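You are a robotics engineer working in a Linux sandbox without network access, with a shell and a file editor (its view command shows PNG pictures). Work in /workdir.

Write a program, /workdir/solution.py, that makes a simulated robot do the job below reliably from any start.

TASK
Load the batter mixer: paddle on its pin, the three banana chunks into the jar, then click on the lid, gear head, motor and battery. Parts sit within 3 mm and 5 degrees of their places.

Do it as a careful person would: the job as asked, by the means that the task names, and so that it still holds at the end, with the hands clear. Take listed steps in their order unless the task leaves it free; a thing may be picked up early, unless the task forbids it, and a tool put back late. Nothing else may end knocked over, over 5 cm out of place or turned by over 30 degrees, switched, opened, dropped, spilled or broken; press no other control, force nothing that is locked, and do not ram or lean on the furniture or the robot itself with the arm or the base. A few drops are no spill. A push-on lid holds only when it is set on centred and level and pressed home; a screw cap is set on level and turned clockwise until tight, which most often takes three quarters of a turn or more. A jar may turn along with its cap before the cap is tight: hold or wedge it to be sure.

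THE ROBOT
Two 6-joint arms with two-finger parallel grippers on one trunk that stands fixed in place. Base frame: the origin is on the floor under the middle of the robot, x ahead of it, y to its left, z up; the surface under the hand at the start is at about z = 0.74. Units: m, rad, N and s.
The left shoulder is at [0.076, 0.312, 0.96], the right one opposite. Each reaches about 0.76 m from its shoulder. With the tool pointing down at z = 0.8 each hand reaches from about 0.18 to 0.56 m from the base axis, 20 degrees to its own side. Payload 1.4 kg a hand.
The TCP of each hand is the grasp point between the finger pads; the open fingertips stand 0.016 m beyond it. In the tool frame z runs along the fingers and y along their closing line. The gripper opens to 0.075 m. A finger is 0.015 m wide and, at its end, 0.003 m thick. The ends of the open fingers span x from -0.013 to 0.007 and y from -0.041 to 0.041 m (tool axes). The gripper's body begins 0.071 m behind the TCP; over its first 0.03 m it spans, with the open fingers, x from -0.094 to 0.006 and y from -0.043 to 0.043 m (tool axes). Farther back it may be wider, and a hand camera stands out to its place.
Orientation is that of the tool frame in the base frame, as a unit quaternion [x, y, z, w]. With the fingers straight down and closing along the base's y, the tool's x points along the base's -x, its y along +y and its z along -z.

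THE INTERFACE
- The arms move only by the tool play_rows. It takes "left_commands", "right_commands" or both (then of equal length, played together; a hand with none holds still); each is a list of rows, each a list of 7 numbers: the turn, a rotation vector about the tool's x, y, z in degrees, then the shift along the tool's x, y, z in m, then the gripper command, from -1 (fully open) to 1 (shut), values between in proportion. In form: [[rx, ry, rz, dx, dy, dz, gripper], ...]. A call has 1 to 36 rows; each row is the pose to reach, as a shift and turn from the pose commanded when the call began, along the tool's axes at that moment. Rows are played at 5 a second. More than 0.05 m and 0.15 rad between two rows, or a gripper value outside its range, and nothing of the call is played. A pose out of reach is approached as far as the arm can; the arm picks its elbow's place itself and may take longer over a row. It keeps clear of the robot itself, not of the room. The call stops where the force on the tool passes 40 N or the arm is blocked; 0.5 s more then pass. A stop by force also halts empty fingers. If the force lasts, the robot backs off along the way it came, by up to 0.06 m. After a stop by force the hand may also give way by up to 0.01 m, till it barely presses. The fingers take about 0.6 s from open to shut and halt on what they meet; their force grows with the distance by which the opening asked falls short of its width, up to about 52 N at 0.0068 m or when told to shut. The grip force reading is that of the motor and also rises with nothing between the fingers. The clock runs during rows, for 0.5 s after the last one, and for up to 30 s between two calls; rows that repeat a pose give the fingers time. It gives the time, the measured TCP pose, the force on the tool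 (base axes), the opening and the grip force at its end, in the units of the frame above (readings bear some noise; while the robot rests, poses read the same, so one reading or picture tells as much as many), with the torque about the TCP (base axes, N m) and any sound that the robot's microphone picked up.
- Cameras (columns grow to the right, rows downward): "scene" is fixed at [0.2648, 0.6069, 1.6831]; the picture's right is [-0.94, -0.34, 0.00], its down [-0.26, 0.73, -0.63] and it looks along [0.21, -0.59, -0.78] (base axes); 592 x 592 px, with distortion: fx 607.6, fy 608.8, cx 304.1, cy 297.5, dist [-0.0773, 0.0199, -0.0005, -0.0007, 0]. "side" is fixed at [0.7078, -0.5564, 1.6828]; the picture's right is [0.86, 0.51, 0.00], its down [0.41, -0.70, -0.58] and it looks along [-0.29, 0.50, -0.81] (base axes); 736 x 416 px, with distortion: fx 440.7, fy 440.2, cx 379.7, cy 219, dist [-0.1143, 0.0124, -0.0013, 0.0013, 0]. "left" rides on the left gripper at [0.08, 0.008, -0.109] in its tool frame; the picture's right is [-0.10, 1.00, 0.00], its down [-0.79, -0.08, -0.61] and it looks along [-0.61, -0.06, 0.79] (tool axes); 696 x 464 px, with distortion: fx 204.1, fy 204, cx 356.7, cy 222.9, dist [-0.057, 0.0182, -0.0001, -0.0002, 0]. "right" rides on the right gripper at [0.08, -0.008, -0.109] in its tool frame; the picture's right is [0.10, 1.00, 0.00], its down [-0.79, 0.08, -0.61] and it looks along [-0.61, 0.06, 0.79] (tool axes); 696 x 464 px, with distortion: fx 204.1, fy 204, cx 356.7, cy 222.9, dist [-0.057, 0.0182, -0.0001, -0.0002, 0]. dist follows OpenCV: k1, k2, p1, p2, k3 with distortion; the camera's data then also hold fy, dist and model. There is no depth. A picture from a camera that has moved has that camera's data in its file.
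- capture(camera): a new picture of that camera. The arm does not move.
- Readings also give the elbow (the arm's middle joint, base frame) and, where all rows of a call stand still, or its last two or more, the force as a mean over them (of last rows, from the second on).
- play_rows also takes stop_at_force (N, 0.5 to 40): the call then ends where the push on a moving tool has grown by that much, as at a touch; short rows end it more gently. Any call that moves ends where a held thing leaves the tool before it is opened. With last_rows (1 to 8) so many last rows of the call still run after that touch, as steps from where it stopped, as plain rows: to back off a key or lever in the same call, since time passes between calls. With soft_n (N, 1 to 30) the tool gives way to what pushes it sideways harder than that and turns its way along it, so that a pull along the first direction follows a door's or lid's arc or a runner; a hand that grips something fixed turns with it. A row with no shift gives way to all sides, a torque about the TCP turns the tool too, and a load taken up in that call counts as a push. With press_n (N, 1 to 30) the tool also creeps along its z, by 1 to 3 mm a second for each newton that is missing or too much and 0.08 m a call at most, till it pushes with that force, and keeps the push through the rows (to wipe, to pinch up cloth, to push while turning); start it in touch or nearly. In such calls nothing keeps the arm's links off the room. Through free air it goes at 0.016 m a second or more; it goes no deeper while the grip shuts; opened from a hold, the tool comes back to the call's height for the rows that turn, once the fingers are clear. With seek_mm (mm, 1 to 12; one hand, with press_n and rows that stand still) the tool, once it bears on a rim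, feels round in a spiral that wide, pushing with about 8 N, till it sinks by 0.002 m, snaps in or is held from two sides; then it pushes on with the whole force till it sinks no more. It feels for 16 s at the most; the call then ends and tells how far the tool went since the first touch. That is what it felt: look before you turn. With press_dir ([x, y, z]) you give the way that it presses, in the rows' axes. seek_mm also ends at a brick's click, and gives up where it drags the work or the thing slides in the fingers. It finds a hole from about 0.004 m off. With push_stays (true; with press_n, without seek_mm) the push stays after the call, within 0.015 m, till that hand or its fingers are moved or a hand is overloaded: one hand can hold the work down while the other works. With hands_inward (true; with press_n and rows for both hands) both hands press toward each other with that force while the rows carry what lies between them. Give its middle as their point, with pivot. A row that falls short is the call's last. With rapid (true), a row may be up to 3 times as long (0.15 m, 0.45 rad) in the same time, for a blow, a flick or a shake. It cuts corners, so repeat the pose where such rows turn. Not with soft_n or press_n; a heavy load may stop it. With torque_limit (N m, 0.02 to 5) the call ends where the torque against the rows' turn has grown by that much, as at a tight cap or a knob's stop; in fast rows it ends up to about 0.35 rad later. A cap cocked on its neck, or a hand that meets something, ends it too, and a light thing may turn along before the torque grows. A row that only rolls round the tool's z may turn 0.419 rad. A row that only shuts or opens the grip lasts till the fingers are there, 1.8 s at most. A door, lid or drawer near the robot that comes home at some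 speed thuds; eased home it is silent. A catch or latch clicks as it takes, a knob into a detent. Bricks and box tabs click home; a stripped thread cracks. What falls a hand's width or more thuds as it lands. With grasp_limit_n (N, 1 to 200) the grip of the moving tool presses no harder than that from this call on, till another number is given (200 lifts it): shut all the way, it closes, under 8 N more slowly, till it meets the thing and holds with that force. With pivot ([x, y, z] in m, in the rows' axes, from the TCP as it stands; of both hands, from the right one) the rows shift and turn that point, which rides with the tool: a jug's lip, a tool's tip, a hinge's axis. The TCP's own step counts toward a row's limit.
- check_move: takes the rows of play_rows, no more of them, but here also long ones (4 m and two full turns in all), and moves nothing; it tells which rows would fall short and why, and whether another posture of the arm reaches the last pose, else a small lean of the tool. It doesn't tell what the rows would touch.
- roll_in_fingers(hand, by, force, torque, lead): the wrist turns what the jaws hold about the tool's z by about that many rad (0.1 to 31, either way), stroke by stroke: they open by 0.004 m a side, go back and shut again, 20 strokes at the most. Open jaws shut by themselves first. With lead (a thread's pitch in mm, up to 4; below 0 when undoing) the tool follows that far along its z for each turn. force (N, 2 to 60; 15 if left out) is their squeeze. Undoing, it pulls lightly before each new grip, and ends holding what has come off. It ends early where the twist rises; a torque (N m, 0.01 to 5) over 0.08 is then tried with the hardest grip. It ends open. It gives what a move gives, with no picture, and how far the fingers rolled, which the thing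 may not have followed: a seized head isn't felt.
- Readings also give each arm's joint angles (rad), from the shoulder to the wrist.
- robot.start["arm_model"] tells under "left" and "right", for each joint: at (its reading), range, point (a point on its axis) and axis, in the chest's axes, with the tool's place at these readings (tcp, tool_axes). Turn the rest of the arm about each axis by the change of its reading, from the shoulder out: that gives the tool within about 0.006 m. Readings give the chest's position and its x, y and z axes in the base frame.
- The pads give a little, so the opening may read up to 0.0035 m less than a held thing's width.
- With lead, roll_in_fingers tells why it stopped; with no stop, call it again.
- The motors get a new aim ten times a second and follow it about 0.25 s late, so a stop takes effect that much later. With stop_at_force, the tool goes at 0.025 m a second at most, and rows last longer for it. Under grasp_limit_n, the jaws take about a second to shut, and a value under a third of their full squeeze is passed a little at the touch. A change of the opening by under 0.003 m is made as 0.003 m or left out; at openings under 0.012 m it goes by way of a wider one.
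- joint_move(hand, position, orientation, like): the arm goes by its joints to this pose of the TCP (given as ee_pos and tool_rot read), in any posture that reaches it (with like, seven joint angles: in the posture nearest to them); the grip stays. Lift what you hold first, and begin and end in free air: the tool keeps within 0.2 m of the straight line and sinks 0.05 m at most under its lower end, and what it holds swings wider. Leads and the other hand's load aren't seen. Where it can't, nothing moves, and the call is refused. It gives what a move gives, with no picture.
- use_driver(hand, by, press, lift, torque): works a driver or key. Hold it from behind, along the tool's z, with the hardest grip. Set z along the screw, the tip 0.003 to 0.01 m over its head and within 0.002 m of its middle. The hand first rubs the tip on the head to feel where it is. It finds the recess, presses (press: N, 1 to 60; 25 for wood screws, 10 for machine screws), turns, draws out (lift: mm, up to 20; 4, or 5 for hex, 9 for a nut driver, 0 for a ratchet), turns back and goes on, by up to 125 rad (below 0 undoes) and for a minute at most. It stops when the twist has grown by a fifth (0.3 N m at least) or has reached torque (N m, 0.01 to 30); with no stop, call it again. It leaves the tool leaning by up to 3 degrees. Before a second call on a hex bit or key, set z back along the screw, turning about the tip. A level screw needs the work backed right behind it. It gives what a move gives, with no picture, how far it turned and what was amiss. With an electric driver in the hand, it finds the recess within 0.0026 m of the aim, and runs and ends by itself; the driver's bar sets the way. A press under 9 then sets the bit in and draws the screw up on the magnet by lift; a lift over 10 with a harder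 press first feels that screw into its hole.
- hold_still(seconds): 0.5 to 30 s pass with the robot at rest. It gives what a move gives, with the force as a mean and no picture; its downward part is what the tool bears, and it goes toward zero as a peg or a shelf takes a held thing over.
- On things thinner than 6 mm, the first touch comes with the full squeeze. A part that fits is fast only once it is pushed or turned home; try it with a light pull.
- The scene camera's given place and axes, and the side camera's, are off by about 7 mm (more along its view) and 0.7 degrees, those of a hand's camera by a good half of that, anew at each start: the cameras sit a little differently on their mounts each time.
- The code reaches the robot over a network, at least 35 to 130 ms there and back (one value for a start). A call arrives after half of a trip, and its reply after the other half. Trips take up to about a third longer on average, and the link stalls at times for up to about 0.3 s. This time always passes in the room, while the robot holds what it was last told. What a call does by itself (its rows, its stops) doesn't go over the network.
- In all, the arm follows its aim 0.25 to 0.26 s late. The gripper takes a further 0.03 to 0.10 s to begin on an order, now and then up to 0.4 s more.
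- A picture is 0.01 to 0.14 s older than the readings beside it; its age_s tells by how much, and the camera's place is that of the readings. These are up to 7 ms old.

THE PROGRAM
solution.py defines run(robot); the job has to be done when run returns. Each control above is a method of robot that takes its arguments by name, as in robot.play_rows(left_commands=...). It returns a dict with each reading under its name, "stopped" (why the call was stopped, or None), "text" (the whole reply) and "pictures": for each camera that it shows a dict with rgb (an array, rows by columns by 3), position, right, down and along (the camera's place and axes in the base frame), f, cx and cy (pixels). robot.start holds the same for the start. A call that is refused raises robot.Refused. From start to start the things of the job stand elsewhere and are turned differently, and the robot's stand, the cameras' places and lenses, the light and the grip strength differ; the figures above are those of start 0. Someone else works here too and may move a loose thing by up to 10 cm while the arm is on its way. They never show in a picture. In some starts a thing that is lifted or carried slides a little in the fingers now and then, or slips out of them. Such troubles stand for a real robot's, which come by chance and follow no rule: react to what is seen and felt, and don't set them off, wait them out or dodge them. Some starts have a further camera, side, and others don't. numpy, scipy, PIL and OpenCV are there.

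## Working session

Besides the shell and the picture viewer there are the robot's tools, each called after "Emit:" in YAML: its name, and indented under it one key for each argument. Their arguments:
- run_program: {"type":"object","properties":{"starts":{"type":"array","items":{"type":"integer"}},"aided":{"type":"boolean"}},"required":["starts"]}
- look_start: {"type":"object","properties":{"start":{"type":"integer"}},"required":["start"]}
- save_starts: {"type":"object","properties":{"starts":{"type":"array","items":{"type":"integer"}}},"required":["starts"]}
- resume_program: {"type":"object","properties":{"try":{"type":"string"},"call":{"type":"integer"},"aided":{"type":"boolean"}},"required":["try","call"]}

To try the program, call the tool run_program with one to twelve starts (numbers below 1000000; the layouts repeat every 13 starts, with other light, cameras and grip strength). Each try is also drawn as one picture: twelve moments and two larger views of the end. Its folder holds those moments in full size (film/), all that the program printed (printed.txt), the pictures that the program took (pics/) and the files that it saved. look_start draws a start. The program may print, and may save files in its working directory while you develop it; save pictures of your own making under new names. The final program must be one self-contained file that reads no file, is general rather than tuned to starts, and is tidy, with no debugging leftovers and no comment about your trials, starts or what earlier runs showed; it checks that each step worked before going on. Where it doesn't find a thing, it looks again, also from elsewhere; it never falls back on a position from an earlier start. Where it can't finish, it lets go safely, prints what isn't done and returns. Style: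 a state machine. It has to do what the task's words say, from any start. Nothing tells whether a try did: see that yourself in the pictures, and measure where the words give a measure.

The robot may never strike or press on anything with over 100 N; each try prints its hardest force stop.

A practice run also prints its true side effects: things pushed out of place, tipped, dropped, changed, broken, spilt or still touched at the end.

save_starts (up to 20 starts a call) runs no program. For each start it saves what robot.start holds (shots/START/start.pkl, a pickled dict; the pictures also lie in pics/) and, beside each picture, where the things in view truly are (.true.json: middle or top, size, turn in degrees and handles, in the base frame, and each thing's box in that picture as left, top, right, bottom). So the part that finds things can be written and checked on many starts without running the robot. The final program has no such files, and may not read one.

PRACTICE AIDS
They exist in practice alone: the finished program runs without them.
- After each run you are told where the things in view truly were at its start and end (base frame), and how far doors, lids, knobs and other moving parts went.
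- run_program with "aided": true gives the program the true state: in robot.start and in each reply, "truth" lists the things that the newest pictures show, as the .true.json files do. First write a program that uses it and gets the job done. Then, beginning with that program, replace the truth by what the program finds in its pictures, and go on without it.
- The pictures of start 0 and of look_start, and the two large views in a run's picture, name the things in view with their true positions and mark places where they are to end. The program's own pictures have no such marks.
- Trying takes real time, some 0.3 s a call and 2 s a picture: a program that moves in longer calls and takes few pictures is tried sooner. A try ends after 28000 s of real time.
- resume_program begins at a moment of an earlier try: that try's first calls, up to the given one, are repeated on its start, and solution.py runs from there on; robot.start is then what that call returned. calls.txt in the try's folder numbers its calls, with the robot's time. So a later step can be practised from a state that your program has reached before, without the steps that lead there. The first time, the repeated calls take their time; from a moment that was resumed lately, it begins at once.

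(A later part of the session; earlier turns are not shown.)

```bash
cd /workdir; for s in 4 5 6; do echo "=========== $s"; awk '/== choose motor/{f=1} f' runs/030_start$s/log.txt | cut -c1-230 | head -90; done
```

```text
=========== 4
== choose motor #235 t=312 real=577
== approach motor #235 t=312 real=577
     pick right c2.4 th-40 sk0 h45 staged=True q[  5.8  55.5  81.2   1.8  58.6 -30.5]
  pic65 #238 right 
     jar ok 0.70 e[ 0.2  2.8 27.3] tl0/0 
     find motor 0.50 e[ 9.4 11.9 -0.3] tl90/90
== approach motor #238 t=317 real=585
     pick right c3.6 th125 sk0 h45 staged=True q[  9.6  65.6  53.4  32.   68.7 -33.4]
  pic66 #241 right 
     jar ok 0.68 e[ 0.3  3.2 27.3] tl0/0 
     find motor 0.48 e[ 9.4 11.8 -1.7] tl89/90
     pick right c3.7 th125 sk0 h45 staged=True q[  9.4  65.2  54.8  30.6  68.3 -33.3]
== grasp motor #241 t=323 real=595
     settle 12 calls [-4.9  0.6 -2.6] lag [ 0.4 -1.   1.5 -1.9  0.1 -0.2]
  pic67 #255 right 
     motor ok 0.44 e[ 9.3 11.9 -1.8] tl89/90 
     settle 12 calls [-0.1  1.5 -1.9] lag [ 0.4 -0.9  4.  -2.1  0.3 -0.2]
  pic68 #269 right 
     motor ok 0.44 e[ 9.3 11.8 -1.8] tl89/90 
     settle 12 calls [-2.5  1.  -3.2] lag [ 0.4 -0.9  4.4 -2.4  0.1  0.1]
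  pic69 #283 right 
     motor ok 0.45 e[ 9.6 11.9 -1.8] tl89/90 
  pic70 #286 right 
     hold q0.56 slid 1.0mm 2.1deg w46.6 
== carry motor #286 t=370 real=649
== stage motor #286 t=370 real=649
   #287 r n36 F[ 5.1  0.4 -4.3] w46.6 g59.8  right hand out of reach, approached as far as the arm can: row 31 (row 31: the arm would meet the robot's body; short by 0.012 m and 0.017 rad)
   #288 r n3 F[-2.8 -4.7 -2.1] w46.6 g59.5  
  pic71 #289 right 
     jar ok 0.51 e[ 0.5  3.5 27.3] tl0/0 
     hold q0.58 slid 0.1mm 0.2deg w46.6 
   #290 r n12 F[ 1.6  3.1 -4.5] w46.4 g59.6  right hand out of reach, approached as far as the arm can: row 2 (row 2: the arm would meet the robot's body; short by 0.013 m and 0.017 rad)
   #291 r n3 F[-2.7 -4.5  4. ] w46.2 g58.6  
   #292 r n2 F[-1.9 -3.4  3. ] w46.2 g59.0  
   #293 r n6 F[-0.1  1.4 -6.1] w46.2 g58.6  
   #294 r n7 F[-0.2  1.2  1. ] w46.2 g58.7  right hand out of reach, approached as far as the arm can: row 5 (row 5: the arm would meet the robot's body; short by 0.02 m and 0.035 rad)
   #295 r n3 F[-2.4 -5.5  7.9] w46.2 g59.1  
   #296 r n2 F[-2.9 -4.4  1.5] w46.2 g58.1  
   #297 r n6 F[-1.3  0.9 -5.2] w46.2 g58.6  
   #298 r n6 F[0.  0.4 1.5] w46.2 g58.5  
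   #299 r n3 F[-3.7 -3.9  8.6] w46.2 g58.7  
   #300 r n2 F[-2.8 -4.4  1.3] w46.1 g57.7  
   #301 r n6 F[-1.   0.9 -5.9] w46.1 g58.2  
   #302 r n6 F[ 0.5 -0.7  1.2] w42.8 g59.6  
     settle 12 calls [ 25.6  43.9 -16. ] lag [  4.3  24.1 -11.6  -6.6   2.9   3.4]
   #303 r n8 F[-2.2  1.5  0.4] w42.8 g59.1  
   #304 r n2 F[ 2.2  2.7 -5.2] w42.8 g59.6  
   #305 r n1 F[ 1.6  2.4 -0.7] w75.0 g0.1  
   #306 r n16 F[-1.3  1.8 -3.8] w75.0 g0.1  right hand out of reach, approached as far as the arm can: row 4 (row 4: the arm would meet the robot's body; short by 0.005 m and 0.0 rad)
== approach motor #306 t=404 real=706
     pick right c0.1 th65 sk0 h45 staged=False q[ 30.   36.  104.   63.9  89.9   0.3]
  pic72 #309 right 
     find motor 0.46 e[ 0.1 -0.1  0.2] tl89/90
== approach motor #309 t=409 real=714
     pick right c0.1 th60 sk0 h45 staged=False q[29.6 50.9 96.7 61.8 90.6 -1.1]
  pic73 #312 right 
     find motor None
     find motor 0.73 e[0.6 0.5 0.2] tl90/90
== approach motor #312 t=413 real=721
     pick left c1.2 th75 sk-0 h34 staged=False q[ 74.2  67.2  53.4  53.5 107.  -75.5]
   #315 l n28 F[-2.4 10.6 -0.6] w67.0 g0.1  left hand out of reach, approached as far as the arm can: row 27 (row 27: the arm would meet the robot's body; short by 0.004 m and 0.017 rad)
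  pic74 #316 left 
     find motor 0.66 e[-4.   1.6 -0.6] tl90/90
     pick left c1.3 th75 sk-0 h34 staged=False q[ 74.8  65.5  57.1  50.  106.6 -80.5]
== grasp motor #316 t=426 real=737
   #317 l n10 F[-1.2  9.7 -0.5] w67.0 g0.1  left hand out of reach, approached as far as the arm can: row 1 (row 1: the arm would meet the robot's body; short by 0.011 m and 0.017 rad)
   #318 l n3 F[-2.   9.5  0.3] w67.0 g0.2  left hand out of reach, approached as far as the arm can: row 1 (row 1: the arm would meet the robot's body; short by 0.026 m and 0.035 rad)
   #319 l n3 F[-1.9  9.4 -0.1] w67.0 g0.1  left hand out of reach, approached as far as the arm can: row 1 (row 1: the arm would meet the robot's body; short by 0.025 m and 0.035 rad)
   #320 l n3 F[-2.2  8.2  0. ] w67.0 g0.0  left hand out of reach, approached as far as the arm can: row 1 (row 1: the arm would meet the robot's body; short by 0.023 m and 0.035 rad)
   #321 l n3 F[-1.3  8.8 -0.2] w67.0 g0.1  left hand out of reach, approached as far as the arm can: row 1 (row 1: the arm would meet the robot's body; short by 0.022 m and 0.035 rad)
   #322 l n3 F[-1.   8.6  0.3] w67.0 g0.0  left hand out of reach, approached as far as the arm can: row 1 (row 1: the arm would meet the robot's body; short by 0.021 m and 0.035 rad)
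   #323 l n3 F[-1.   8.7 -1.1] w67.0 g0.0  left hand out of reach, approached as far as the arm can: row 1 (row 1: the arm would meet the robot's body; short by 0.021 m and 0.035 rad)
   #324 l n3 F[-1.5  8.3 -0.1] w67.0 g0.1  left hand out of reach, approached as far as the arm can: row 1 (row 1: the arm would meet the robot's body; short by 0.019 m and 0.035 rad)
   #325 l n3 F[-1.9  8.3 -0.6] w67.0 g0.1  left hand out of reach, approached as far as the arm can: row 1 (row 1: the arm would meet the robot's body; short by 0.019 m and 0.017 rad)
   #326 l n3 F[-1.1  8.4 -0.1] w67.0 g0.2  left hand out of reach, approached as far as the arm can: row 1 (row 1: the arm would meet the robot's body; short by 0.021 m and 0.017 rad)
   #327 l n3 F[-0.6  5.7  0.4] w67.0 g0.1  left hand out of reach, approached as far as the arm can: row 1 (row 1: the arm would meet the robot's body; short by 0.018 m and 0.017 rad)
   #328 l n3 F[-1.8  5.6 -0.2] w67.0 g0.0  left hand out of reach, approached as far as the arm can: row 1 (row 1: the arm would meet the robot's body; short by 0.018 m and 0.017 rad)
   #329 l n3 F[0.1 1.5 0.6] w67.0 g0.1  left hand out of reach, approached as far as the arm can: row 1 (row 1: the arm would meet the robot's body; short by 0.017 m and 0.017 rad)
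     settle 12 calls [  9.9  -3.8 -73.9] lag [  -8.9   57.1   59.  -135.2   -3.3  -47.4]
  pic75 #330 left 
     motor ok 0.66 e[-4.   1.9 -0.6] tl90/90 
   #331 l n27 F[0.1 2.2 0.7] w67.0 g0.0  left hand out of reach, approached as far as the arm can: row 1 (row 1: the arm would meet the robot's body; short by 0.025 m and 0.035 rad)
   #332 l n3 F[0.2 2.6 0.7] w67.0 g0.0  left hand out of reach, approached as far as the arm can: row 1 (row 1: the arm would meet the robot's body; short by 0.025 m and 0.035 rad)
   #333 l n3 F[0.  1.7 0.5] w67.0 g0.1  left hand out of reach, approached as far as the arm can: row 1 (row 1: the arm would meet the robot's body; short by 0.023 m and 0.035 rad)
   #334 l n3 F[0.  2.5 2.2] w67.0 g0.1  left hand out of reach, approached as far as the arm can: row 1 (row 1: the arm would meet the robot's body; short by 0.023 m and 0.035 rad)
   #335 l n3 F[0.5 2.5 0.9] w67.0 g0.1  left hand out of reach, approached as far as the arm can: row 1 (row 1: the arm would meet the robot's body; short by 0.023 m and 0.035 rad)
   #336 l n3 F[0.1 2.6 0.8] w67.0 g0.1  left hand out of reach, approached as far as the arm can: row 1 (row 1: the arm would meet the robot's body; short by 0.021 m and 0.035 rad)
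   #337 l n3 F[-0.9  1.6  0.4] w67.0 g0.0  left hand out of reach, approached as far as the arm can: row 1 (row 1: the arm would meet the robot's body; short by 0.021 m and 0.035 rad)
   #338 l n3 F[0.  3.  0.7] w67.0 g0.0  left hand out of reach, approached as far as the arm can: row 1 (row 1: the arm would meet the robot's body; short by 0.018 m and 0.035 rad)
   #339 l n3 F[-0.3  1.9  0.6] w67.0 g0.1  left hand out of reach, approached as far as the arm can: row 1 (row 1: the arm would meet the robot's body; short by 0.019 m and 0.017 rad)
=========== 5
== choose motor #247 t=342 real=627
== approach motor #247 t=342 real=627
     pick left c3.0 th-40 sk10 h45 staged=True q[ 40.   79.7  33.4  18.  102.5  10.7]
  pic70 #250 left 
     find motor 0.67 e[-15.    9.4   0.2] tl90/90
     pick left c2.9 th-40 sk10 h45 staged=True q[ 40.3  79.2  34.5  17.4 102.6  10.7]
== grasp motor #250 t=349 real=639
   #262 l n2 F[-7.9  6.3  0.5] w75.0 g0.1  stops so far: 1 | stopped in row 2 (left hand): the arm was blocked (hand on something outside); the commanded pose is now the measured one
  !!  the left arm stopped in row 2 (left hand): the arm was blocked (hand on something outside); the commanded pose is now the measured one
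== recover motor #262 t=366 real=665
   #263 l n0 F[ 0.6 -0.2  0. ] w75.0 g0.1  stops so far: 1
   #264 l n30 F[ 5.5 -6.3 -0.9] w75.0 g0.1  stops so far: 1
   #265 l n19 F[ 5.  -1.4  1.4] w75.0 g0.0  stops so far: 1
  pic71 #266 left 
  pic72 #267 right 
     jar ok 0.71 e[-13.4  10.8  28.1] tl0/0 
     jar ok 0.58 e[-13.7  10.7  28.1] tl0/0 
     motor ok 0.71 e[-14.4  10.3  -0.4] tl90/90 
== choose motor #267 t=378 real=687
== approach motor #267 t=378 real=687
     pick left c2.9 th-40 sk10 h45 staged=True q[ 40.2  79.   34.7  17.3 102.4  10.6]
   #268 l n1 F[ 4.8 -1.6  1.2] w75.0 g0.0  stops so far: 1
   #269 l n22 F[-7.3  5.7  0.7] w75.0 g0.1  stops so far: 1
  pic73 #270 left 
     find motor 0.66 e[-15.7   9.2  -0.9] tl90/90
     pick left c2.9 th-40 sk10 h45 staged=True q[ 40.5  79.   35.1  17.  103.2  11.3]
== grasp motor #270 t=386 real=697
   #271 l n16 F[-10.4   9.2   2.4] w75.0 g0.2  stops so far: 1
     settle 0 calls [ 0.5  0.7 -1.5] lag [-0.4  1.8 -1.8  1.5 -0.2  0.6]
  pic74 #272 left 
     motor ok 0.58 e[-11.8   5.6  -1. ] tl90/90 
   #273 l n7 F[ 2.8 -2.1 -1.4] w75.0 g0.0  stops so far: 2, the hardest at 40 N | stopped in row 7 (left hand): the force on the tool passed its limit at 40 N (the readings are from after the stop); the commanded pose is now the m
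  !!  the left arm stopped in row 7 (left hand): the force on the tool passed its limit at 40 N (the readings are from after the stop); the commanded pose is now the measured one
== recover motor #273 t=394 real=711
   #274 l n0 F[ 2.2 -1.4  0.1] w75.0 g0.2  stops so far: 2, the hardest at 40 N
   #275 l n32 F[ 6.  -5.9 -1. ] w75.0 g0.0  stops so far: 2, the hardest at 40 N
   #276 l n19 F[ 4.7 -1.3  2. ] w75.0 g0.0  stops so far: 2, the hardest at 40 N
  pic75 #277 left 
  pic76 #278 right 
     jar ok 0.71 e[-15.8   9.5  28.2] tl0/0 
     jar ok 0.57 e[-15.7   9.6  28.2] tl0/0 
     motor ok 0.68 e[-13.1  10.2  -0.9] tl90/90 
== choose motor #278 t=407 real=727
== approach motor #278 t=407 real=727
     pick right c2.8 th-55 sk0 h45 staged=True q[ 23.8  66.1  51.4  41.4 118.8  51.3]
   #279 r n1 F[ 0.6 -0.7 -0.3] w75.0 g0.1  stops so far: 2, the hardest at 40 N
   #280 r n14 F[-10.2  -6.1  -0.5] w75.0 g0.0  stops so far: 2, the hardest at 40 N
  pic77 #281 right 
     find motor 0.74 e[-13.6  10.2  -0.3] tl90/90
     pick right c2.9 th-45 sk10 h45 staged=True q[ 25.4  57.6  72.7  17.1 122.4  40. ]
== grasp motor #281 t=414 real=739
   #282 r n18 F[1.2 2.  1. ] w75.0 g0.1  stops so far: 2, the hardest at 40 N
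   #283 r n2 F[-6.7 -2.7  0.5] w75.0 g0.1  stops so far: 2, the hardest at 40 N
   #284 r n2 F[-5.5 -3.4  0.3] w75.0 g0.1  stops so far: 2, the hardest at 40 N
   #285 r n2 F[-6.6 -3.   1. ] w75.0 g0.0  stops so far: 2, the hardest at 40 N
   #286 r n2 F[-6.2 -3.4  0.2] w75.0 g0.0  stops so far: 2, the hardest at 40 N
   #287 r n2 F[-6.2 -3.6 -0.1] w75.0 g0.0  stops so far: 2, the hardest at 40 N
   #288 r n2 F[-6.  -2.9  0.7] w75.0 g0.0  stops so far: 2, the hardest at 40 N
   #289 r n2 F[-6.9 -3.4  1.6] w75.0 g0.0  stops so far: 2, the hardest at 40 N
   #290 r n2 F[-7.1 -3.5 -0.4] w75.0 g0.1  stops so far: 2, the hardest at 40 N
   #291 r n2 F[-7.5 -3.4  1.2] w75.0 g0.1  stops so far: 2, the hardest at 40 N
   #292 r n2 F[-1.  -0.5  1.8] w75.0 g0.1  stops so far: 2, the hardest at 40 N
   #293 r n2 F[1.7 1.1 0.9] w75.0 g0.0  stops so far: 2, the hardest at 40 N
   #294 r n2 F[-6.3 -2.5  0.4] w75.0 g0.2  stops so far: 2, the hardest at 40 N
     settle 12 calls [-3.1 -2.9 -3.4] lag [-0.7  0.   0.5  1.2 -0.6  0.4]
  pic78 #295 right 
     motor ok 0.51 e[-13.6  10.2   0.7] tl89/90 
   #296 r n4 F[ 6.2  4.  -1.3] w75.0 g0.1  stops so far: 2, the hardest at 40 N
   #297 r n2 F[-6.4 -3.   0.4] w75.0 g0.1  stops so far: 2, the hardest at 40 N
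   #298 r n2 F[3.2 0.5 0.3] w75.0 g0.0  stops so far: 2, the hardest at 40 N
   #299 r n2 F[-8.  -3.4  0.6] w75.0 g0.0  stops so far: 2, the hardest at 40 N
   #300 r n2 F[1.2 1.9 2.3] w75.0 g0.0  stops so far: 2, the hardest at 40 N
   #301 r n2 F[1.3 1.  2. ] w75.0 g0.1  stops so far: 2, the hardest at 40 N
   #302 r n2 F[-4.5 -3.   0.1] w75.0 g0.0  stops so far: 2, the hardest at 40 N
   #303 r n2 F[-1.9 -1.8  0.3] w75.0 g0.1  stops so far: 2, the hardest at 40 N
   #304 r n2 F[-5.2 -1.6  0.3] w75.0 g0.0  stops so far: 2, the hardest at 40 N
   #305 r n2 F[-7.1 -4.8  1.4] w75.0 g0.0  stops so far: 2, the hardest at 40 N
   #306 r n2 F[-2.8 -1.6  1.6] w75.0 g0.0  stops so far: 2, the hardest at 40 N
   #307 r n2 F[-4.1 -2.5  1. ] w75.0 g0.1  stops so far: 2, the hardest at 40 N
   #308 r n2 F[-3.3 -1.3  0.3] w75.0 g0.1  stops so far: 2, the hardest at 40 N
     settle 12 calls [-1.2 -2.3 -2.2] lag [-0.7  0.   0.8  1.1 -0.7 -0.4]
  pic79 #309 right 
     motor ok 0.52 e[-13.7   9.4   0.7] tl89/90 
   #310 r n1 F[-3.9 -2.   0.9] w48.2 g55.8  stops so far: 2, the hardest at 40 N
   #311 r n6 F[-0.9 -0.1 -6.3] w48.2 g55.6  stops so far: 2, the hardest at 40 N
  pic80 #312 right 
     hold q0.67 slid 1.0mm 1.8deg w48.2 
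== carry motor #312 t=450 real=788
== stage motor #312 t=450 real=788
   #313 r n36 F[-4.7  2.1 -0.5] w48.2 g55.6  stops so far: 2, the hardest at 40 N
=========== 6
== choose motor #367 t=439 real=802
== approach motor #367 t=439 real=802
     pick none
  !!  no way to take up the motor
== recover motor #367 t=439 real=807
  pic89 #369 right 
  pic90 #370 left 
     jar ok 0.55 e[ 3.5  8.9 27.7] tl0/0 
     jar ok 0.68 e[ 3.3  9.  27.7] tl0/0 
     find motor 0.55 e[-0.8 11.9  0.3] tl91/90
== choose motor #370 t=446 real=816
== approach motor #370 t=446 real=816
     pick none
  !!  no way to take up the motor
== recover motor #370 t=446 real=821
  pic91 #372 right 
  pic92 #373 left 
     jar ok 0.56 e[ 0.1 11.5 27.7] tl0/0 
     jar ok 0.67 e[ 0.  11.5 27.7] tl0/0 
     find motor 0.55 e[-1.6 14.7  0.4] tl90/90
== choose motor #373 t=454 real=830
== approach motor #373 t=454 real=830
     pick none
  !!  no way to take up the motor
== recover motor #373 t=454 real=835
  pic93 #375 right 
  pic94 #376 left 
     jar ok 0.56 e[-0.1 11.6 27.8] tl0/0 
     jar ok 0.65 e[-0.1 11.6 27.8] tl0/0 
     find motor 0.54 e[-1.4 14.3  0.4] tl90/90
== choose motor #376 t=461 real=844
== approach motor #376 t=461 real=844
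     pick none
  !!  no way to take up the motor
== recover motor #376 t=461 real=850
  pic95 #378 right 
  pic96 #379 left 
     jar ok 0.55 e[-0.2 11.5 27.9] tl0/0 
     jar ok 0.67 e[-0.2 11.5 27.8] tl0/0 
     find motor 0.51 e[-0.3 13.4  0.2] tl90/90
== choose motor #379 t=470 real=859
== approach motor #379 t=470 real=859
     pick none
  !!  no way to take up the motor
== recover motor #379 t=470 real=864
  pic97 #381 right 
  pic98 #382 left 
     jar ok 0.54 e[-0.2 11.5 27.9] tl0/0 
     jar ok 0.67 e[-0.2 11.5 27.9] tl0/0 
     find motor 0.57 e[-0.4 13.6  0.2] tl90/90
== choose motor #382 t=477 real=873
== approach motor #382 t=477 real=873
     pick none
  !!  no way to take up the motor
== recover motor #382 t=477 real=878
  pic99 #384 right 
  pic100 #385 left 
     jar ok 0.54 e[ 0.1 11.4 27.9] tl0/0 
     jar ok 0.66 e[ 0.1 11.5 27.9] tl0/0 
     find motor 0.55 e[ 0.3 13.4  0.3] tl90/90
== choose motor #385 t=485 real=887
== approach motor #385 t=485 real=887
     pick none
  !!  no way to take up the motor
== recover motor #385 t=485 real=892
  pic101 #387 right 
  pic102 #388 left 
     jar ok 0.55 e[ 0.1 11.4 27.9] tl0/0 
     jar ok 0.67 e[ 0.1 11.4 27.9] tl0/0 
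     find motor 0.57 e[-0.3 12.7  0.5] tl90/90
== choose motor #388 t=493 real=903
== approach motor #388 t=493 real=903
     pick none
  !!  no way to take up the motor
== recover motor #388 t=493 real=908
  pic103 #390 right 
  pic104 #391 left 
     jar ok 0.55 e[ 0.1 11.3 28. ] tl0/0 
     jar ok 0.68 e[ 0.1 11.3 27.9] tl0/0 
     find motor 0.57 e[-0.  12.8  0.4] tl90/90
== choose motor #391 t=501 real=917
== approach motor #391 t=501 real=917
     pick none
  !!  no way to take up the motor
== give_up motor #391 t=501 real=922
```

```bash
cd /workdir; awk '/== stage motor #312/{f=1} f' runs/030_start5/log.txt | cut -c1-250 | grep -v 'n2 F' | head -50; grep -h "robot's body\|out of reach" runs/0*/log.txt | sed 's/.*\(row [0-9]*: \)//' | sed 's/;.*//' | sort | uniq -c; grep -lc "out of reach" runs/0*/log.txt; ls runs/030_start5 runs/030_start5/film
```

```text
== stage motor #312 t=450 real=788
   #313 r n36 F[-4.7  2.1 -0.5] w48.2 g55.6  stops so far: 2, the hardest at 40 N
  pic81 #315 right 
     jar ok 0.52 e[-15.4   8.2  28.2] tl0/0 
     hold q0.78 slid 1.8mm 2.3deg w48.2 
   #316 r n5 F[ 0.4  0.  -0.7] w48.2 g55.6  stops so far: 2, the hardest at 40 N
     settle 12 calls [-1.3 -0.4  1.3] lag [-0.6 -0.2  2.6  0.6 -1.1 -0.2]
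   #329 r n6 F[-5.5 -0.1  4.2] w47.9 g55.2  stops so far: 2, the hardest at 40 N
   #331 r n1 F[-2.3  1.4  2.2] w75.0 g0.0  stops so far: 2, the hardest at 40 N
   #332 r n9 F[ 0.1  0.6 -2.2] w75.0 g0.1  stops so far: 2, the hardest at 40 N
== approach motor #332 t=481 real=840
     pick left c0.1 th60 sk0 h45 staged=False q[ 67.6  62.5  73.1 -14.3 100.7   7.2]
   #333 r n19 F[ 4.6 -1.6  2.2] w75.0 g0.0  stops so far: 2, the hardest at 40 N
   #334 l n1 F[3.5 0.4 0.2] w66.9 g0.1  stops so far: 2, the hardest at 40 N
   #335 l n24 F[ 0.  -0.5  3.2] w66.9 g0.2  left hand out of reach, approached as far as the arm can: row 15 (row 15: the arm would meet the robot's body; short by 0.005 m and 0.017 rad) | stops so far: 2, the hardest at 40 N
  pic82 #336 left 
     find motor 0.76 e[-15.9   3.3   0.1] tl1/0
     pick left c0.1 th55 sk0 h45 staged=False q[66.3 65.4 64.1 -4.1 92.1  2.3]
== grasp motor #336 t=492 real=854
   #337 l n35 F[-1.1  4.6  0.3] w66.9 g0.1  left hand out of reach, approached as far as the arm can: row 11 (row 11: the arm would meet the robot's body; short by 0.004 m and 0.0 rad) | stops so far: 2, the hardest at 40 N
   #338 l n8 F[-0.9  3.9  0.6] w66.9 g0.0  left hand out of reach, approached as far as the arm can: row 1 (row 1: the arm would meet the robot's body; short by 0.023 m and 0.052 rad) | stops so far: 2, the hardest at 40 N
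   #339 l n4 F[-1.1  3.   1.5] w66.9 g0.1  left hand out of reach, approached as far as the arm can: row 1 (row 1: the arm would meet the robot's body; short by 0.024 m and 0.087 rad) | stops so far: 2, the hardest at 40 N
   #340 l n4 F[-1.5  4.2  0.3] w66.9 g0.0  left hand out of reach, approached as far as the arm can: row 1 (row 1: the arm would meet the robot's body; short by 0.021 m and 0.105 rad) | stops so far: 2, the hardest at 40 N
   #341 l n4 F[-0.5  4.1  1.1] w66.9 g0.1  left hand out of reach, approached as far as the arm can: row 1 (row 1: the arm would meet the robot's body; short by 0.02 m and 0.105 rad) | stops so far: 2, the hardest at 40 N
   #342 l n4 F[-1.2  3.2  0.7] w66.9 g0.0  left hand out of reach, approached as far as the arm can: row 1 (row 1: the arm would meet the robot's body; short by 0.02 m and 0.105 rad) | stops so far: 2, the hardest at 40 N
   #343 l n4 F[-1.4  3.9  0.6] w66.9 g0.1  left hand out of reach, approached as far as the arm can: row 1 (row 1: the arm would meet the robot's body; short by 0.022 m and 0.105 rad) | stops so far: 2, the hardest at 40 N
   #344 l n4 F[-0.8  3.4  0.3] w66.9 g0.0  left hand out of reach, approached as far as the arm can: row 1 (row 1: the arm would meet the robot's body; short by 0.021 m and 0.122 rad) | stops so far: 2, the hardest at 40 N
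   #345 l n3 F[-0.5  2.2  1.2] w66.9 g0.1  left hand out of reach, approached as far as the arm can: row 1 (row 1: the arm would meet the robot's body; short by 0.008 m and 0.07 rad) | stops so far: 2, the hardest at 40 N
   #348 l n3 F[ 2.6 -3.4 -1.1] w66.9 g0.0  stops so far: 2, the hardest at 40 N
   #349 l n4 F[ 1.3 -1.3 -0.3] w66.9 g0.0  stops so far: 2, the hardest at 40 N
     settle 12 calls [-300.2 -459.2  -57.3] lag [  72.8  120.7 -147.4  -82.9   11.6  153.5]
  pic83 #350 left 
  !!  the motor is not between the fingers
== recover motor #350 t=508 real=869
  !!  play_rows was refused: row 1 steps farther than a row can; nothing moved
== recover motor #351 t=508 real=870
  !!  play_rows was refused: row 1 steps farther than a row can; nothing moved
== recover motor #352 t=508 real=870
  !!  play_rows was refused: row 1 steps farther than a row can; nothing moved
== recover motor #353 t=508 real=871
  !!  play_rows was refused: row 1 steps farther than a row can; nothing moved
== recover motor #354 t=508 real=871
  !!  play_rows was refused: row 1 steps farther than a row can; nothing moved
== recover motor #355 t=508 real=871
  !!  play_rows was refused: row 1 steps farther than a row can; nothing moved
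== give_up motor #356 t=508 real=871
  !!  play_rows was refused: row 1 steps farther than a row can; nothing moved
      5 joint 4 at its end (1 is at the shoulder)
      1 joint 6 at its end (1 is at the shoulder)
      6 the arm can't take that pose from this posture
      1 the arm is stretched
     21 the arm would meet the other arm
    132 the arm would meet the robot's body
runs/029_start3/log.txt
runs/030_start4/log.txt
runs/030_start5/log.txt
runs/030_start5:
calls.pkl
calls.txt
film
film.png
log.txt
pics
pics.pkl
printed.txt
solution.py
state103_carry.pkl
state118_choose.pkl
state136_carry.pkl
state145_choose.pkl
state158_carry.pkl
state176_insert.pkl
state193_choose.pkl
state19_carry.pkl
state201_carry.pkl
state228_insert.pkl
state247_choose.pkl
state262_recover.pkl
state267_choose.pkl
state273_recover.pkl
state278_choose.pkl
state312_carry.pkl
state312_stage.pkl
state350_recover.pkl
state351_recover.pkl
state352_recover.pkl
state353_recover.pkl
state354_recover.pkl
state355_recover.pkl
state42_insert.pkl
state60_choose.pkl
state6_choose.pkl
state76_carry.pkl
state88_choose.pkl

runs/030_start5/film:
00_0s.png
01_29s.png
02_53s.png
03_76s.png
04_102s.png
05_130s.png
06_167s.png
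07_212s.png
08_266s.png
09_329s.png
10_414s.png
11_509s.png
```

```bash
cd /workdir; grep -h contents runs/030_start*/log.txt; for s in 2 3 4 5 6 7; do echo "== $s"; grep -h "pick\|^== \(stage\|regrip\|recover\)" runs/030_start$s/log.txt | cut -c1-120 | uniq | head -40; done
```

```text
     contents [0.405, 0.208, 0.105, 0.031] in view 1.0
     contents [0.518, 0.356, 0.244, 0.15] in view 1.0
     contents [0.515, 0.387, 0.288, 0.228] in view 1.0
     contents [0.497, 0.366, 0.263, 0.186] in view 1.0
     contents [0.427, 0.31, 0.232, 0.178] in view 1.0
     contents [0.626, 0.475, 0.382, 0.314] in view 1.0
     contents [0.517, 0.299, 0.22, 0.172] in view 1.0
     contents [0.415, 0.198, 0.124, 0.093] in view 1.0
     contents [0.431, 0.279, 0.223, 0.187] in view 1.0
     contents [0.519, 0.271, 0.15, 0.088] in view 1.0
     contents [0.686, 0.522, 0.356, 0.226] in view 1.0
     contents [0.68, 0.53, 0.425, 0.359] in view 1.0
     contents [0.362, 0.216, 0.196, 0.182] in view 1.0
     contents [0.522, 0.359, 0.276, 0.191] in view 1.0
     contents [0.485, 0.29, 0.224, 0.163] in view 1.0
     contents [0.518, 0.398, 0.292, 0.187] in view 1.0
     contents [0.33, 0.223, 0.182, 0.144] in view 1.0
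     contents [0.397, 0.236, 0.155, 0.108] in view 1.0
== 2
     pick right c0.0 th45 sk0 h60 staged=False q[47.1 62.8 56.  16.3 89.9  0.5]
     pick right c0.0 th45 sk-0 h60 staged=False q[47.4 63.  55.4 16.7 90.9  1.1]
     pick left c0.0 th45 sk-0 h23 staged=False q[  5.6  28.7 131.  -24.7  93.8   4.1]
     pick left c0.1 th50 sk0 h23 staged=False q[  6.1  30.4 134.8 -35.9  95.1   3.3]
     pick left c0.0 th45 sk0 h23 staged=False q[ -4.3  29.4 130.  -24.9  86.6  -2.7]
     pick left c0.1 th50 sk-0 h23 staged=False q[ -4.2  30.8 134.2 -36.1  87.2  -2.3]
     pick left c0.0 th40 sk0 h23 staged=False q[  1.1  37.1 111.3  -8.9  90.4   1.1]
     pick left c0.0 th40 sk-0 h23 staged=False q[  1.1  37.7 110.6  -8.7  90.5   1.1]
     pick right c0.1 th50 sk0 h30 staged=False q[ -1.6  43.1 106.6 -19.6  88.8  -1. ]
     pick right c0.1 th50 sk0 h30 staged=False q[ -1.6  43.  106.2 -18.9  88.8  -1. ]
     pick right c0.1 th45 sk-0 h21 staged=False q[  3.8  25.4 140.2 -30.5  85.6  -4.3]
     pick right c0.1 th45 sk-0 h21 staged=False q[  3.8  25.4 140.1 -30.5  85.6  -4.3]
     pick left c2.4 th-45 sk0 h45 staged=True q[ 15.5  50.9  87.2   3.8  64.5 -28.8]
     pick left c2.4 th-45 sk0 h45 staged=True q[ 15.4  50.8  87.5   3.5  64.5 -28.7]
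== stage motor #298 t=390 real=703
     pick right c0.0 th50 sk-0 h45 staged=False q[65.8 60.1 71.6 -1.7 93.   2.9]
     pick left c0.9 th55 sk-0 h45 staged=False q[  6.   15.  161.  -34.6 132.7  40.5]
     pick left c0.9 th55 sk0 h45 staged=False q[  6.7  14.6 161.3 -33.8 133.2  41.2]
     pick right c0.1 th50 sk-0 h21 staged=False q[-16.3  44.4 106.5 -20.5  85.   -4. ]
     pick right c0.0 th45 sk-0 h21 staged=False q[-14.2  44.8 100.1  -9.3  93.6   3.7]
== 3
     pick left c0.0 th40 sk-0 h60 staged=False q[ -1.   24.1 123.3  -7.1  86.9  -4.3]
     pick left c0.0 th40 sk-0 h60 staged=False q[ -1.   23.7 123.4  -6.4  86.4  -4.9]
     pick left c0.0 th40 sk-0 h23 staged=False q[-13.8  30.2 123.8 -13.8  87.1  -2.6]
     pick left c0.0 th45 sk-0 h23 staged=False q[-13.8  30.6 127.3 -22.2  86.5  -2.4]
     pick left c0.1 th50 sk0 h23 staged=False q[-19.8  33.5 128.3 -32.9  90.    0.3]
     pick left c0.1 th55 sk-0 h23 staged=False q[-19.9  35.2 131.  -41.8  89.8   0.4]
     pick left c0.0 th40 sk0 h23 staged=False q[-14.8  39.9 106.1  -6.   86.6  -3.4]
     pick left c0.0 th40 sk0 h23 staged=False q[-17.6  31.9 121.5 -14.1  91.    2.6]
     pick left c0.0 th50 sk0 h23 staged=False q[-17.4  32.8 129.7 -32.6  92.    2.1]
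     pick left c0.1 th50 sk-0 h30 staged=False q[50.5 62.8 66.5  0.9 90.7 -0. ]
     pick left c0.1 th50 sk-0 h30 staged=False q[50.1 63.1 65.4  2.1 90.   0.1]
     pick right c0.2 th50 sk0 h21 staged=False q[ 10.4  48.2  97.7 -12.3  67.6 -19.9]
     pick right c0.2 th50 sk0 h21 staged=False q[ 10.5  48.6  97.2 -12.5  67.9 -19.6]
     pick right c0.7 th65 sk0 h45 staged=False q[ 13.6  62.   65.4  47.6  65.2 101.7]
     pick right c0.7 th65 sk0 h45 staged=False q[ 13.8  61.4  66.5  46.8  65.3 102.4]
     pick right c0.4 th60 sk0 h26 staged=False q[ -6.1  42.7 109.7 -19.3  99.7  38.8]
     pick right c0.7 th55 sk0 h29 staged=False q[ -7.1  42.9 103.6  -6.   98.7  43. ]
== 4
     pick left c0.0 th45 sk0 h60 staged=False q[ 12.   24.1 127.4 -16.7  88.3  -2. ]
     pick left c0.0 th45 sk-0 h60 staged=False q[ 11.8  23.5 128.3 -17.   88.2  -1.8]
     pick left c0.0 th45 sk-0 h23 staged=False q[ -0.6  27.9 132.7 -25.8  89.7  -0.5]
     pick left c0.0 th45 sk-0 h23 staged=False q[  1.8  28.5 131.8 -25.   98.1   8.6]
     pick left c0.1 th50 sk0 h23 staged=False q[-11.1  30.  133.2 -31.7  81.3  -6.9]
     pick left c0.0 th45 sk0 h23 staged=False q[-10.7  29.  129.8 -23.1  82.4  -6.6]
     pick left c0.0 th40 sk-0 h23 staged=False q[ -4.1  36.3 112.8  -9.3  87.2  -3.1]
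     pick left c0.0 th40 sk0 h23 staged=False q[ -4.4  36.5 112.6  -9.2  86.6  -3.1]
     pick left c0.1 th50 sk0 h30 staged=False q[50.7 56.2 79.4 -5.4 90.4  0.5]
     pick left c0.1 th50 sk-0 h30 staged=False q[50.6 56.  79.9 -5.6 90.2  0.2]
     pick right c0.1 th45 sk0 h21 staged=False q[-14.1  25.7 139.7 -30.5  87.   -2.7]
     pick right c0.1 th55 sk-0 h21 staged=False q[ -6.4  35.3 132.6 -42.7  93.1   2. ]
     pick right c0.1 th55 sk0 h21 staged=False q[ -6.5  35.1 133.1 -43.3  92.7   1.9]
     pick right c2.4 th-40 sk0 h45 staged=True q[  5.8  55.5  81.2   1.8  58.6 -30.5]
     pick right c3.6 th125 sk0 h45 staged=True q[  9.6  65.6  53.4  32.   68.7 -33.4]
     pick right c3.7 th125 sk0 h45 staged=True q[  9.4  65.2  54.8  30.6  68.3 -33.3]
== stage motor #286 t=370 real=649
     pick right c0.1 th65 sk0 h45 staged=False q[ 30.   36.  104.   63.9  89.9   0.3]
     pick right c0.1 th60 sk0 h45 staged=False q[29.6 50.9 96.7 61.8 90.6 -1.1]
     pick left c1.2 th75 sk-0 h34 staged=False q[ 74.2  67.2  53.4  53.5 107.  -75.5]
     pick left c1.3 th75 sk-0 h34 staged=False q[ 74.8  65.5  57.1  50.  106.6 -80.5]
== recover motor #360 t=461 real=776
     pick left c1.2 th75 sk-0 h34 staged=False q[ 74.5  64.5  59.   49.1 106.3 -80.6]
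     pick left c1.2 th75 sk-0 h34 staged=False q[ 74.   64.   59.4  48.6 104.4 -81.7]
== recover motor #384 t=484 real=807
     pick none
== recover motor #389 t=488 real=823
     pick left c0.5 th70 sk0 h45 staged=False q[ 78.5  61.9  66.7  56.8 109.2 -74. ]
     pick left c0.5 th70 sk0 h45 staged=False q[ 78.5  61.9  65.9  56.6 107.7 -75.7]
== recover motor #421 t=545 real=897
== recover motor #422 t=547 real=899
     pick left c0.5 th70 sk-0 h45 staged=False q[ 78.4  61.8  66.   56.5 107.5 -75.8]
     pick left c0.8 th60 sk0 h48 staged=False q[ 86.7  60.   74.3  42.8 121.2 -76.1]
     pick left c0.9 th60 sk0 h48 staged=False q[ 86.5  60.2  74.1  42.9 121.  -75.6]
== recover motor #482 t=611 real=971
     pick left c0.9 th60 sk0 h48 staged=False q[ 87.   60.4  74.1  43.2 121.6 -75. ]
     pick left c0.9 th60 sk0 h48 staged=False q[ 87.   60.   74.4  42.5 120.7 -76.3]
== recover motor #535 t=682 real=1048
     pick left c0.9 th60 sk0 h47 staged=False q[ 87.1  60.3  74.   42.8 121.1 -76. ]
     pick left c0.8 th60 sk0 h48 staged=False q[ 87.4  60.2  74.   42.9 120.9 -75.9]
== 5
     pick left c0.0 th40 sk-0 h60 staged=False q[ 13.1  23.9 123.9  -8.   89.4  -1. ]
     pick left c0.0 th40 sk-0 h60 staged=False q[ 13.2  23.7 124.4  -8.3  89.8  -0.4]
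     pick left c0.0 th40 sk0 h23 staged=False q[  2.   26.6 130.5 -16.7  97.5   9.4]
     pick left c0.1 th45 sk0 h23 staged=False q[  2.5  26.1 135.3 -25.5  98.5   9. ]
     pick left c0.1 th45 sk-0 h23 staged=False q[-11.   26.8 134.4 -26.1  81.7  -7.1]
     pick left c0.1 th50 sk0 h23 staged=False q[-11.   27.6 137.7 -34.1  81.7  -7.3]
     pick left c0.0 th40 sk-0 h23 staged=False q[ -4.7  33.9 116.6 -10.   86.   -2.3]
     pick left c0.0 th40 sk-0 h23 staged=False q[ -3.   34.3 114.9  -7.4  92.6   4.3]
     pick right c0.1 th50 sk0 h30 staged=False q[  4.4  33.2 126.6 -29.8  93.3   3. ]
     pick right c0.1 th50 sk0 h30 staged=False q[  4.7  32.8 126.9 -29.6  93.6   3. ]
     pick right c0.2 th35 sk-0 h21 staged=False q[-22.6  37.4 105.5  26.2  98.5  61.4]
     pick right c0.2 th40 sk-0 h21 staged=False q[-21.3  34.  111.5  18.  100.2  52.2]
     pick left c3.0 th-40 sk10 h45 staged=True q[ 40.   79.7  33.4  18.  102.5  10.7]
     pick left c2.9 th-40 sk10 h45 staged=True q[ 40.3  79.2  34.5  17.4 102.6  10.7]
== recover motor #262 t=366 real=665
     pick left c2.9 th-40 sk10 h45 staged=True q[ 40.2  79.   34.7  17.3 102.4  10.6]
     pick left c2.9 th-40 sk10 h45 staged=True q[ 40.5  79.   35.1  17.  103.2  11.3]
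== recover motor #273 t=394 real=711
     pick right c2.8 th-55 sk0 h45 staged=True q[ 23.8  66.1  51.4  41.4 118.8  51.3]
     pick right c2.9 th-45 sk10 h45 staged=True q[ 25.4  57.6  72.7  17.1 122.4  40. ]
== stage motor #312 t=450 real=788
     pick left c0.1 th60 sk0 h45 staged=False q[ 67.6  62.5  73.1 -14.3 100.7   7.2]
     pick left c0.1 th55 sk0 h45 staged=False q[66.3 65.4 64.1 -4.1 92.1  2.3]
== recover motor #350 t=508 real=869
== recover motor #351 t=508 real=870
== recover motor #352 t=508 real=870
== recover motor #353 t=508 real=871
== recover motor #354 t=508 real=871
== recover motor #355 t=508 real=871
== 6
     pick left c0.0 th40 sk-0 h60 staged=False q[  5.4  33.4 108.3  -1.7  91.2   1.5]
     pick left c0.0 th40 sk0 h60 staged=False q[  5.3  32.9 109.2  -2.2  91.    1.2]
     pick left c0.0 th50 sk-0 h23 staged=False q[ -5.8  35.3 123.7 -29.4  93.5   2.3]
     pick left c0.0 th45 sk0 h23 staged=False q[ -5.9  34.7 119.9 -20.7  93.2   2.6]
== recover banana chunk #81 t=103 real=185
     pick left c0.0 th45 sk-0 h23 staged=False q[ -6.   34.9 119.7 -20.7  93.    2.6]
     pick left c0.0 th40 sk0 h23 staged=False q[ -6.   35.3 114.4 -10.7  93.    2.7]
     pick left c0.1 th55 sk0 h23 staged=False q[-14.9  37.9 123.1 -35.7  85.9  -2.7]
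     pick left c0.0 th45 sk-0 h23 staged=False q[-14.9  36.4 116.5 -19.2  86.4  -2.9]
     pick left c0.0 th40 sk-0 h23 staged=False q[-8.9 44.4 98.1 -4.6 90.8  0.8]
     pick left c0.0 th40 sk-0 h23 staged=False q[-11.   45.6  95.6  -1.8  81.5  -9.2]
     pick right c0.1 th50 sk0 h30 staged=False q[ 13.7  43.  106.7 -19.6  92.7   2.4]
     pick right c0.1 th50 sk0 h30 staged=False q[ 13.4  42.7 106.6 -18.6  92.2   1.9]
     pick right c0.0 th45 sk-0 h21 staged=False q[ -6.2  32.2 124.9 -20.3  84.9  -4.8]
     pick right c0.1 th55 sk-0 h21 staged=False q[ -6.3  34.9 134.1 -44.   84.9  -3.7]
     pick none
== recover motor #367 t=439 real=807
     pick none
== recover motor #370 t=446 real=821
     pick none
== recover motor #373 t=454 real=835
     pick none
== recover motor #376 t=461 real=850
     pick none
== recover motor #379 t=470 real=864
     pick none
== recover motor #382 t=477 real=878
     pick none
== recover motor #385 t=485 real=892
     pick none
== recover motor #388 t=493 real=908
     pick none
== 7
     pick left c0.0 th40 sk0 h60 staged=False q[  6.5  24.8 122.1  -6.7  91.1   1.2]
     pick left c0.0 th40 sk-0 h60 staged=False q[  6.7  24.7 121.9  -6.4  91.4   1.3]
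     pick left c0.0 th45 sk-0 h23 staged=False q[ -5.8  28.8 130.4 -24.6  93.    2.9]
     pick left c0.0 th45 sk0 h23 staged=False q[ -5.8  29.  129.5 -23.   92.9   3. ]
     pick left c0.1 th50 sk-0 h23 staged=False q[-15.3  31.7 131.3 -33.8  86.   -3.4]
     pick left c0.1 th50 sk0 h23 staged=False q[-15.   31.2 130.7 -31.6  86.5  -3.2]
     pick left c0.0 th40 sk0 h23 staged=False q[ -8.5  38.2 108.9  -7.3  90.7   1.4]
     pick left c0.0 th45 sk-0 h23 staged=False q[ -8.8  37.3 113.8 -15.3  89.7   1.2]
     pick right c0.1 th45 sk0 h30 staged=False q[  8.6  26.3 135.1 -26.5  88.6  -0.6]
     pick right c0.1 th45 sk0 h30 staged=False q[  8.6  26.1 134.9 -25.9  88.2  -1.3]
     pick right c0.2 th55 sk-0 h21 staged=False q[ -8.5  32.2 140.6 -47.7  91.1   1.6]
     pick right c0.1 th50 sk0 h21 staged=False q[ -8.4  30.7 135.7 -36.6  91.2   1. ]
     pick right c3.6 th-67 sk10 h47 staged=True q[ 23.1  61.8  57.3  41.2 108.4  64.1]
     pick right c3.4 th-70 sk-0 h47 staged=True q[ 22.4  64.4  51.1  49.4 106.5  73.8]
== stage motor #432 t=539 real=1098
     pick left c0.3 th65 sk0 h45 staged=False q[ 50.3  59.4  75.   64.7 105.  -36.8]
     pick left c0.2 th65 sk0 h45 staged=False q[ 50.9  59.4  74.7  65.9 105.  -35.4]
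     pick right c0.3 th50 sk-0 h21 staged=False q[ 11.4  48.1  98.7 -16.4  91.2   1.3]
     pick right c0.2 th50 sk-0 h21 staged=False q[ 12.   48.1  98.7 -16.7  92.2   2.1]
```

View /workdir/runs/030_start5/film.png

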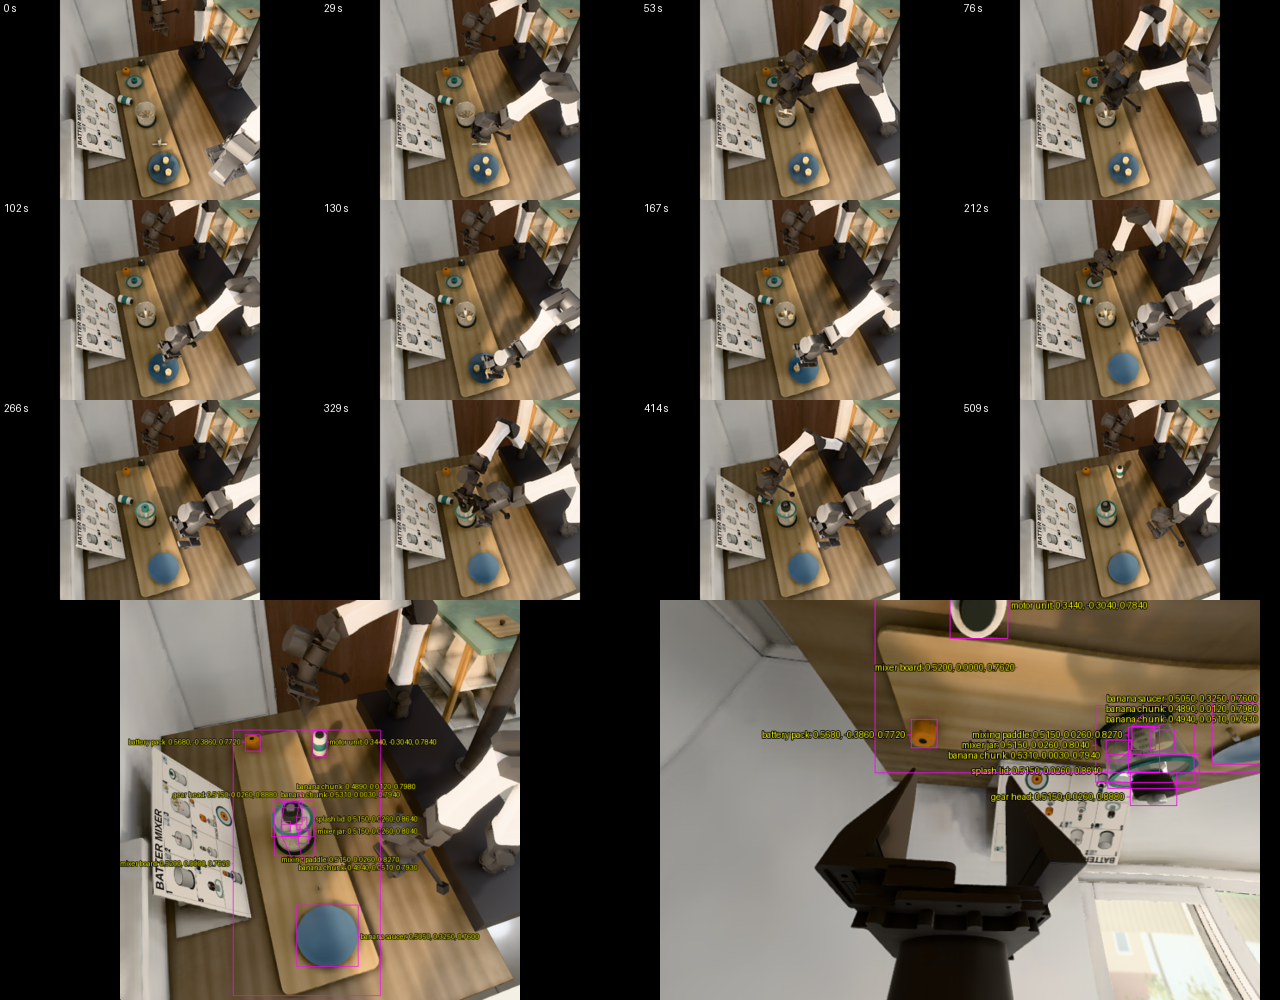

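```bash
cd /workdir; grep -n "out of reach" runs/029_start3/log.txt | cut -c1-260 | head -8; grep -n "out of reach" runs/030_start4/log.txt | grep -v "robot's body" | cut -c1-260 | head; grep -rn "check_move" dev/*.py | head; cat dev/lays.py; cat dev/show.py
```

```text
204:   #148 l n12 F[ 3.9 -1.1  0.2] w36.0 g0.1  left hand out of reach, approached as far as the arm can: row 11 (row 11: the arm would meet the robot's body; short by 0.006 m and 0.017 rad)
415:   #361 l n21 F[-1.5  6.2 -0.2] w67.0 g0.1  left hand out of reach, approached as far as the arm can: row 3 (row 3: the arm can't take that pose from this posture; short by 0.01 m and 0.017 rad)
416:   #363 l n36 F[-0.9  4.4  0.8] w67.0 g0.1  left hand out of reach, approached as far as the arm can: row 1 (row 1: the arm can't take that pose from this posture; short by 0.01 m and 0.017 rad)
417:   #364 l n5 F[-0.6  4.8  0.9] w67.0 g0.1  left hand out of reach, approached as far as the arm can: row 1 (row 1: the arm can't take that pose from this posture; short by 0.012 m and 0.017 rad)
430:   #371 l n22 F[-1.7  8.3  0.7] w67.0 g0.1  left hand out of reach, approached as far as the arm can: row 1 (row 1: the arm can't take that pose from this posture; short by 0.005 m and 0.035 rad)
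437:   #380 l n19 F[-2.5  3.9  0.1] w67.0 g0.1  left hand out of reach, approached as far as the arm can: row 4 (row 4: the arm is stretched; short by 0.016 m and 0.0 rad)
445:   #385 l n23 F[-0.9  4.1  2.8] w66.8 g0.0  left hand out of reach, approached as far as the arm can: row 2 (row 2: the arm can't take that pose from this posture; short by 0.038 m and 0.105 rad)
446:   #387 l n31 F[0.4 0.5 2.2] w66.8 g0.1  left hand out of reach, approached as far as the arm can: row 1 (row 1: the arm can't take that pose from this posture; short by 0.016 m and 0.035 rad)
614:   #506 l n31 F[ 1.4  9.  -4.1] w67.2 g0.1  left hand out of reach, approached as far as the arm can: row 3 (row 3: joint 4 at its end (1 is at the shoulder); short by 0.022 m and 0.017 rad) | stops so far: 1, the hardest at 40 N
630:   #520 l n34 F[ 0.9  3.2 -3.4] w67.2 g0.1  left hand out of reach, approached as far as the arm can: row 3 (row 3: the arm would meet the other arm; short by 0.022 m and 0.017 rad) | stops so far: 1, the hardest at 40 N
631:   #521 l n7 F[-1.1  0.4  2.1] w67.2 g0.0  left hand out of reach, approached as far as the arm can: row 3 (row 3: the arm would meet the other arm; short by 0.007 m and 0.017 rad) | stops so far: 1, the hardest at 40 N
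dev/e1.py:11:    r=robot.check_move(right_commands=[[0,0,0,0,0,0.01,-1],[0,0,0,-0.5,0,0.01,-1]]);print(r)
from lib import *
import glob
HEAD={0:9,1:142,2:127,3:-85,4:46,5:145,6:9,7:130,8:57,9:27,10:-164,11:0,12:-44}
def gather():
    out={}
    for L in range(13):
        th={}
        src=[t for i in STARTS if i%13==L for t in things(i)]
        for f in glob.glob('/workdir/runs/010_*/sv.pkl'):
            if int(f.split('start')[1].split('/')[0])%13==L: src+=[t for e in pickle.load(open(f,'rb')) for t in e[4]]
        for t in src:
            if not any(o['name']==t['name'] and np.linalg.norm(np.array(o['centre'])-t['centre'])<(.02 if 'chunk' in t['name'] else 9) for o in th.values()): th[len(th)]=t
        out[L]=list(th.values())
    return out
if __name__=='__main__':
    o=gather();pickle.dump(o,open('lays.pkl','wb'))
    for L in o: print(L,[(t['name'].split()[-1][:4],*np.round(t['centre'][:2],2).tolist())+((t['tilt'],t['yaw']) if t['tilt'] else ()) for t in o[L] if t['name'] not in('banana chunk','banana saucer')],sum('chunk' in t['name'] for t in o[L]))
import sys,pickle,glob
from PIL import Image,ImageDraw
import numpy as np
def load(run):
    return pickle.load(open(glob.glob(f'/workdir/runs/{int(run):03d}_*')[0]+'/log.pkl','rb'))
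def caps(run): return [e for e in load(run) if e['kind']=='cap']
def sheet(ims,out='/tmp/s.png',cols=3,labels=None):
    ims=[Image.fromarray(i) if isinstance(i,np.ndarray) else i for i in ims]
    w=max(i.width for i in ims);h=max(i.height for i in ims);cols=min(cols,len(ims))
    W=Image.new('RGB',(w*cols,h*((len(ims)+cols-1)//cols)))
    for k,i in enumerate(ims):
        W.paste(i,((k%cols)*w,(k//cols)*h))
        if labels: ImageDraw.Draw(W).text(((k%cols)*w+4,(k//cols)*h+4),str(labels[k]),fill=(255,0,255))
    W.save(out)
if __name__=='__main__':
    c=caps(sys.argv[1]);idx=eval(sys.argv[2]);
    crop=eval(sys.argv[3]) if len(sys.argv)>3 else None;sc=float(sys.argv[4]) if len(sys.argv)>4 else 1
    cols=int(sys.argv[5]) if len(sys.argv)>5 else 3
    ims=[]
    for i in idx:
        im=Image.fromarray(c[i]['r']['pictures'][c[i]['cam']]['rgb'])
        if crop: im=im.crop(crop)
        ims.append(im.resize((int(im.width*sc),int(im.height*sc)),Image.BICUBIC))
    sheet(ims,cols=cols,labels=[f"{i} {c[i]['tag']}" for i in idx])
```

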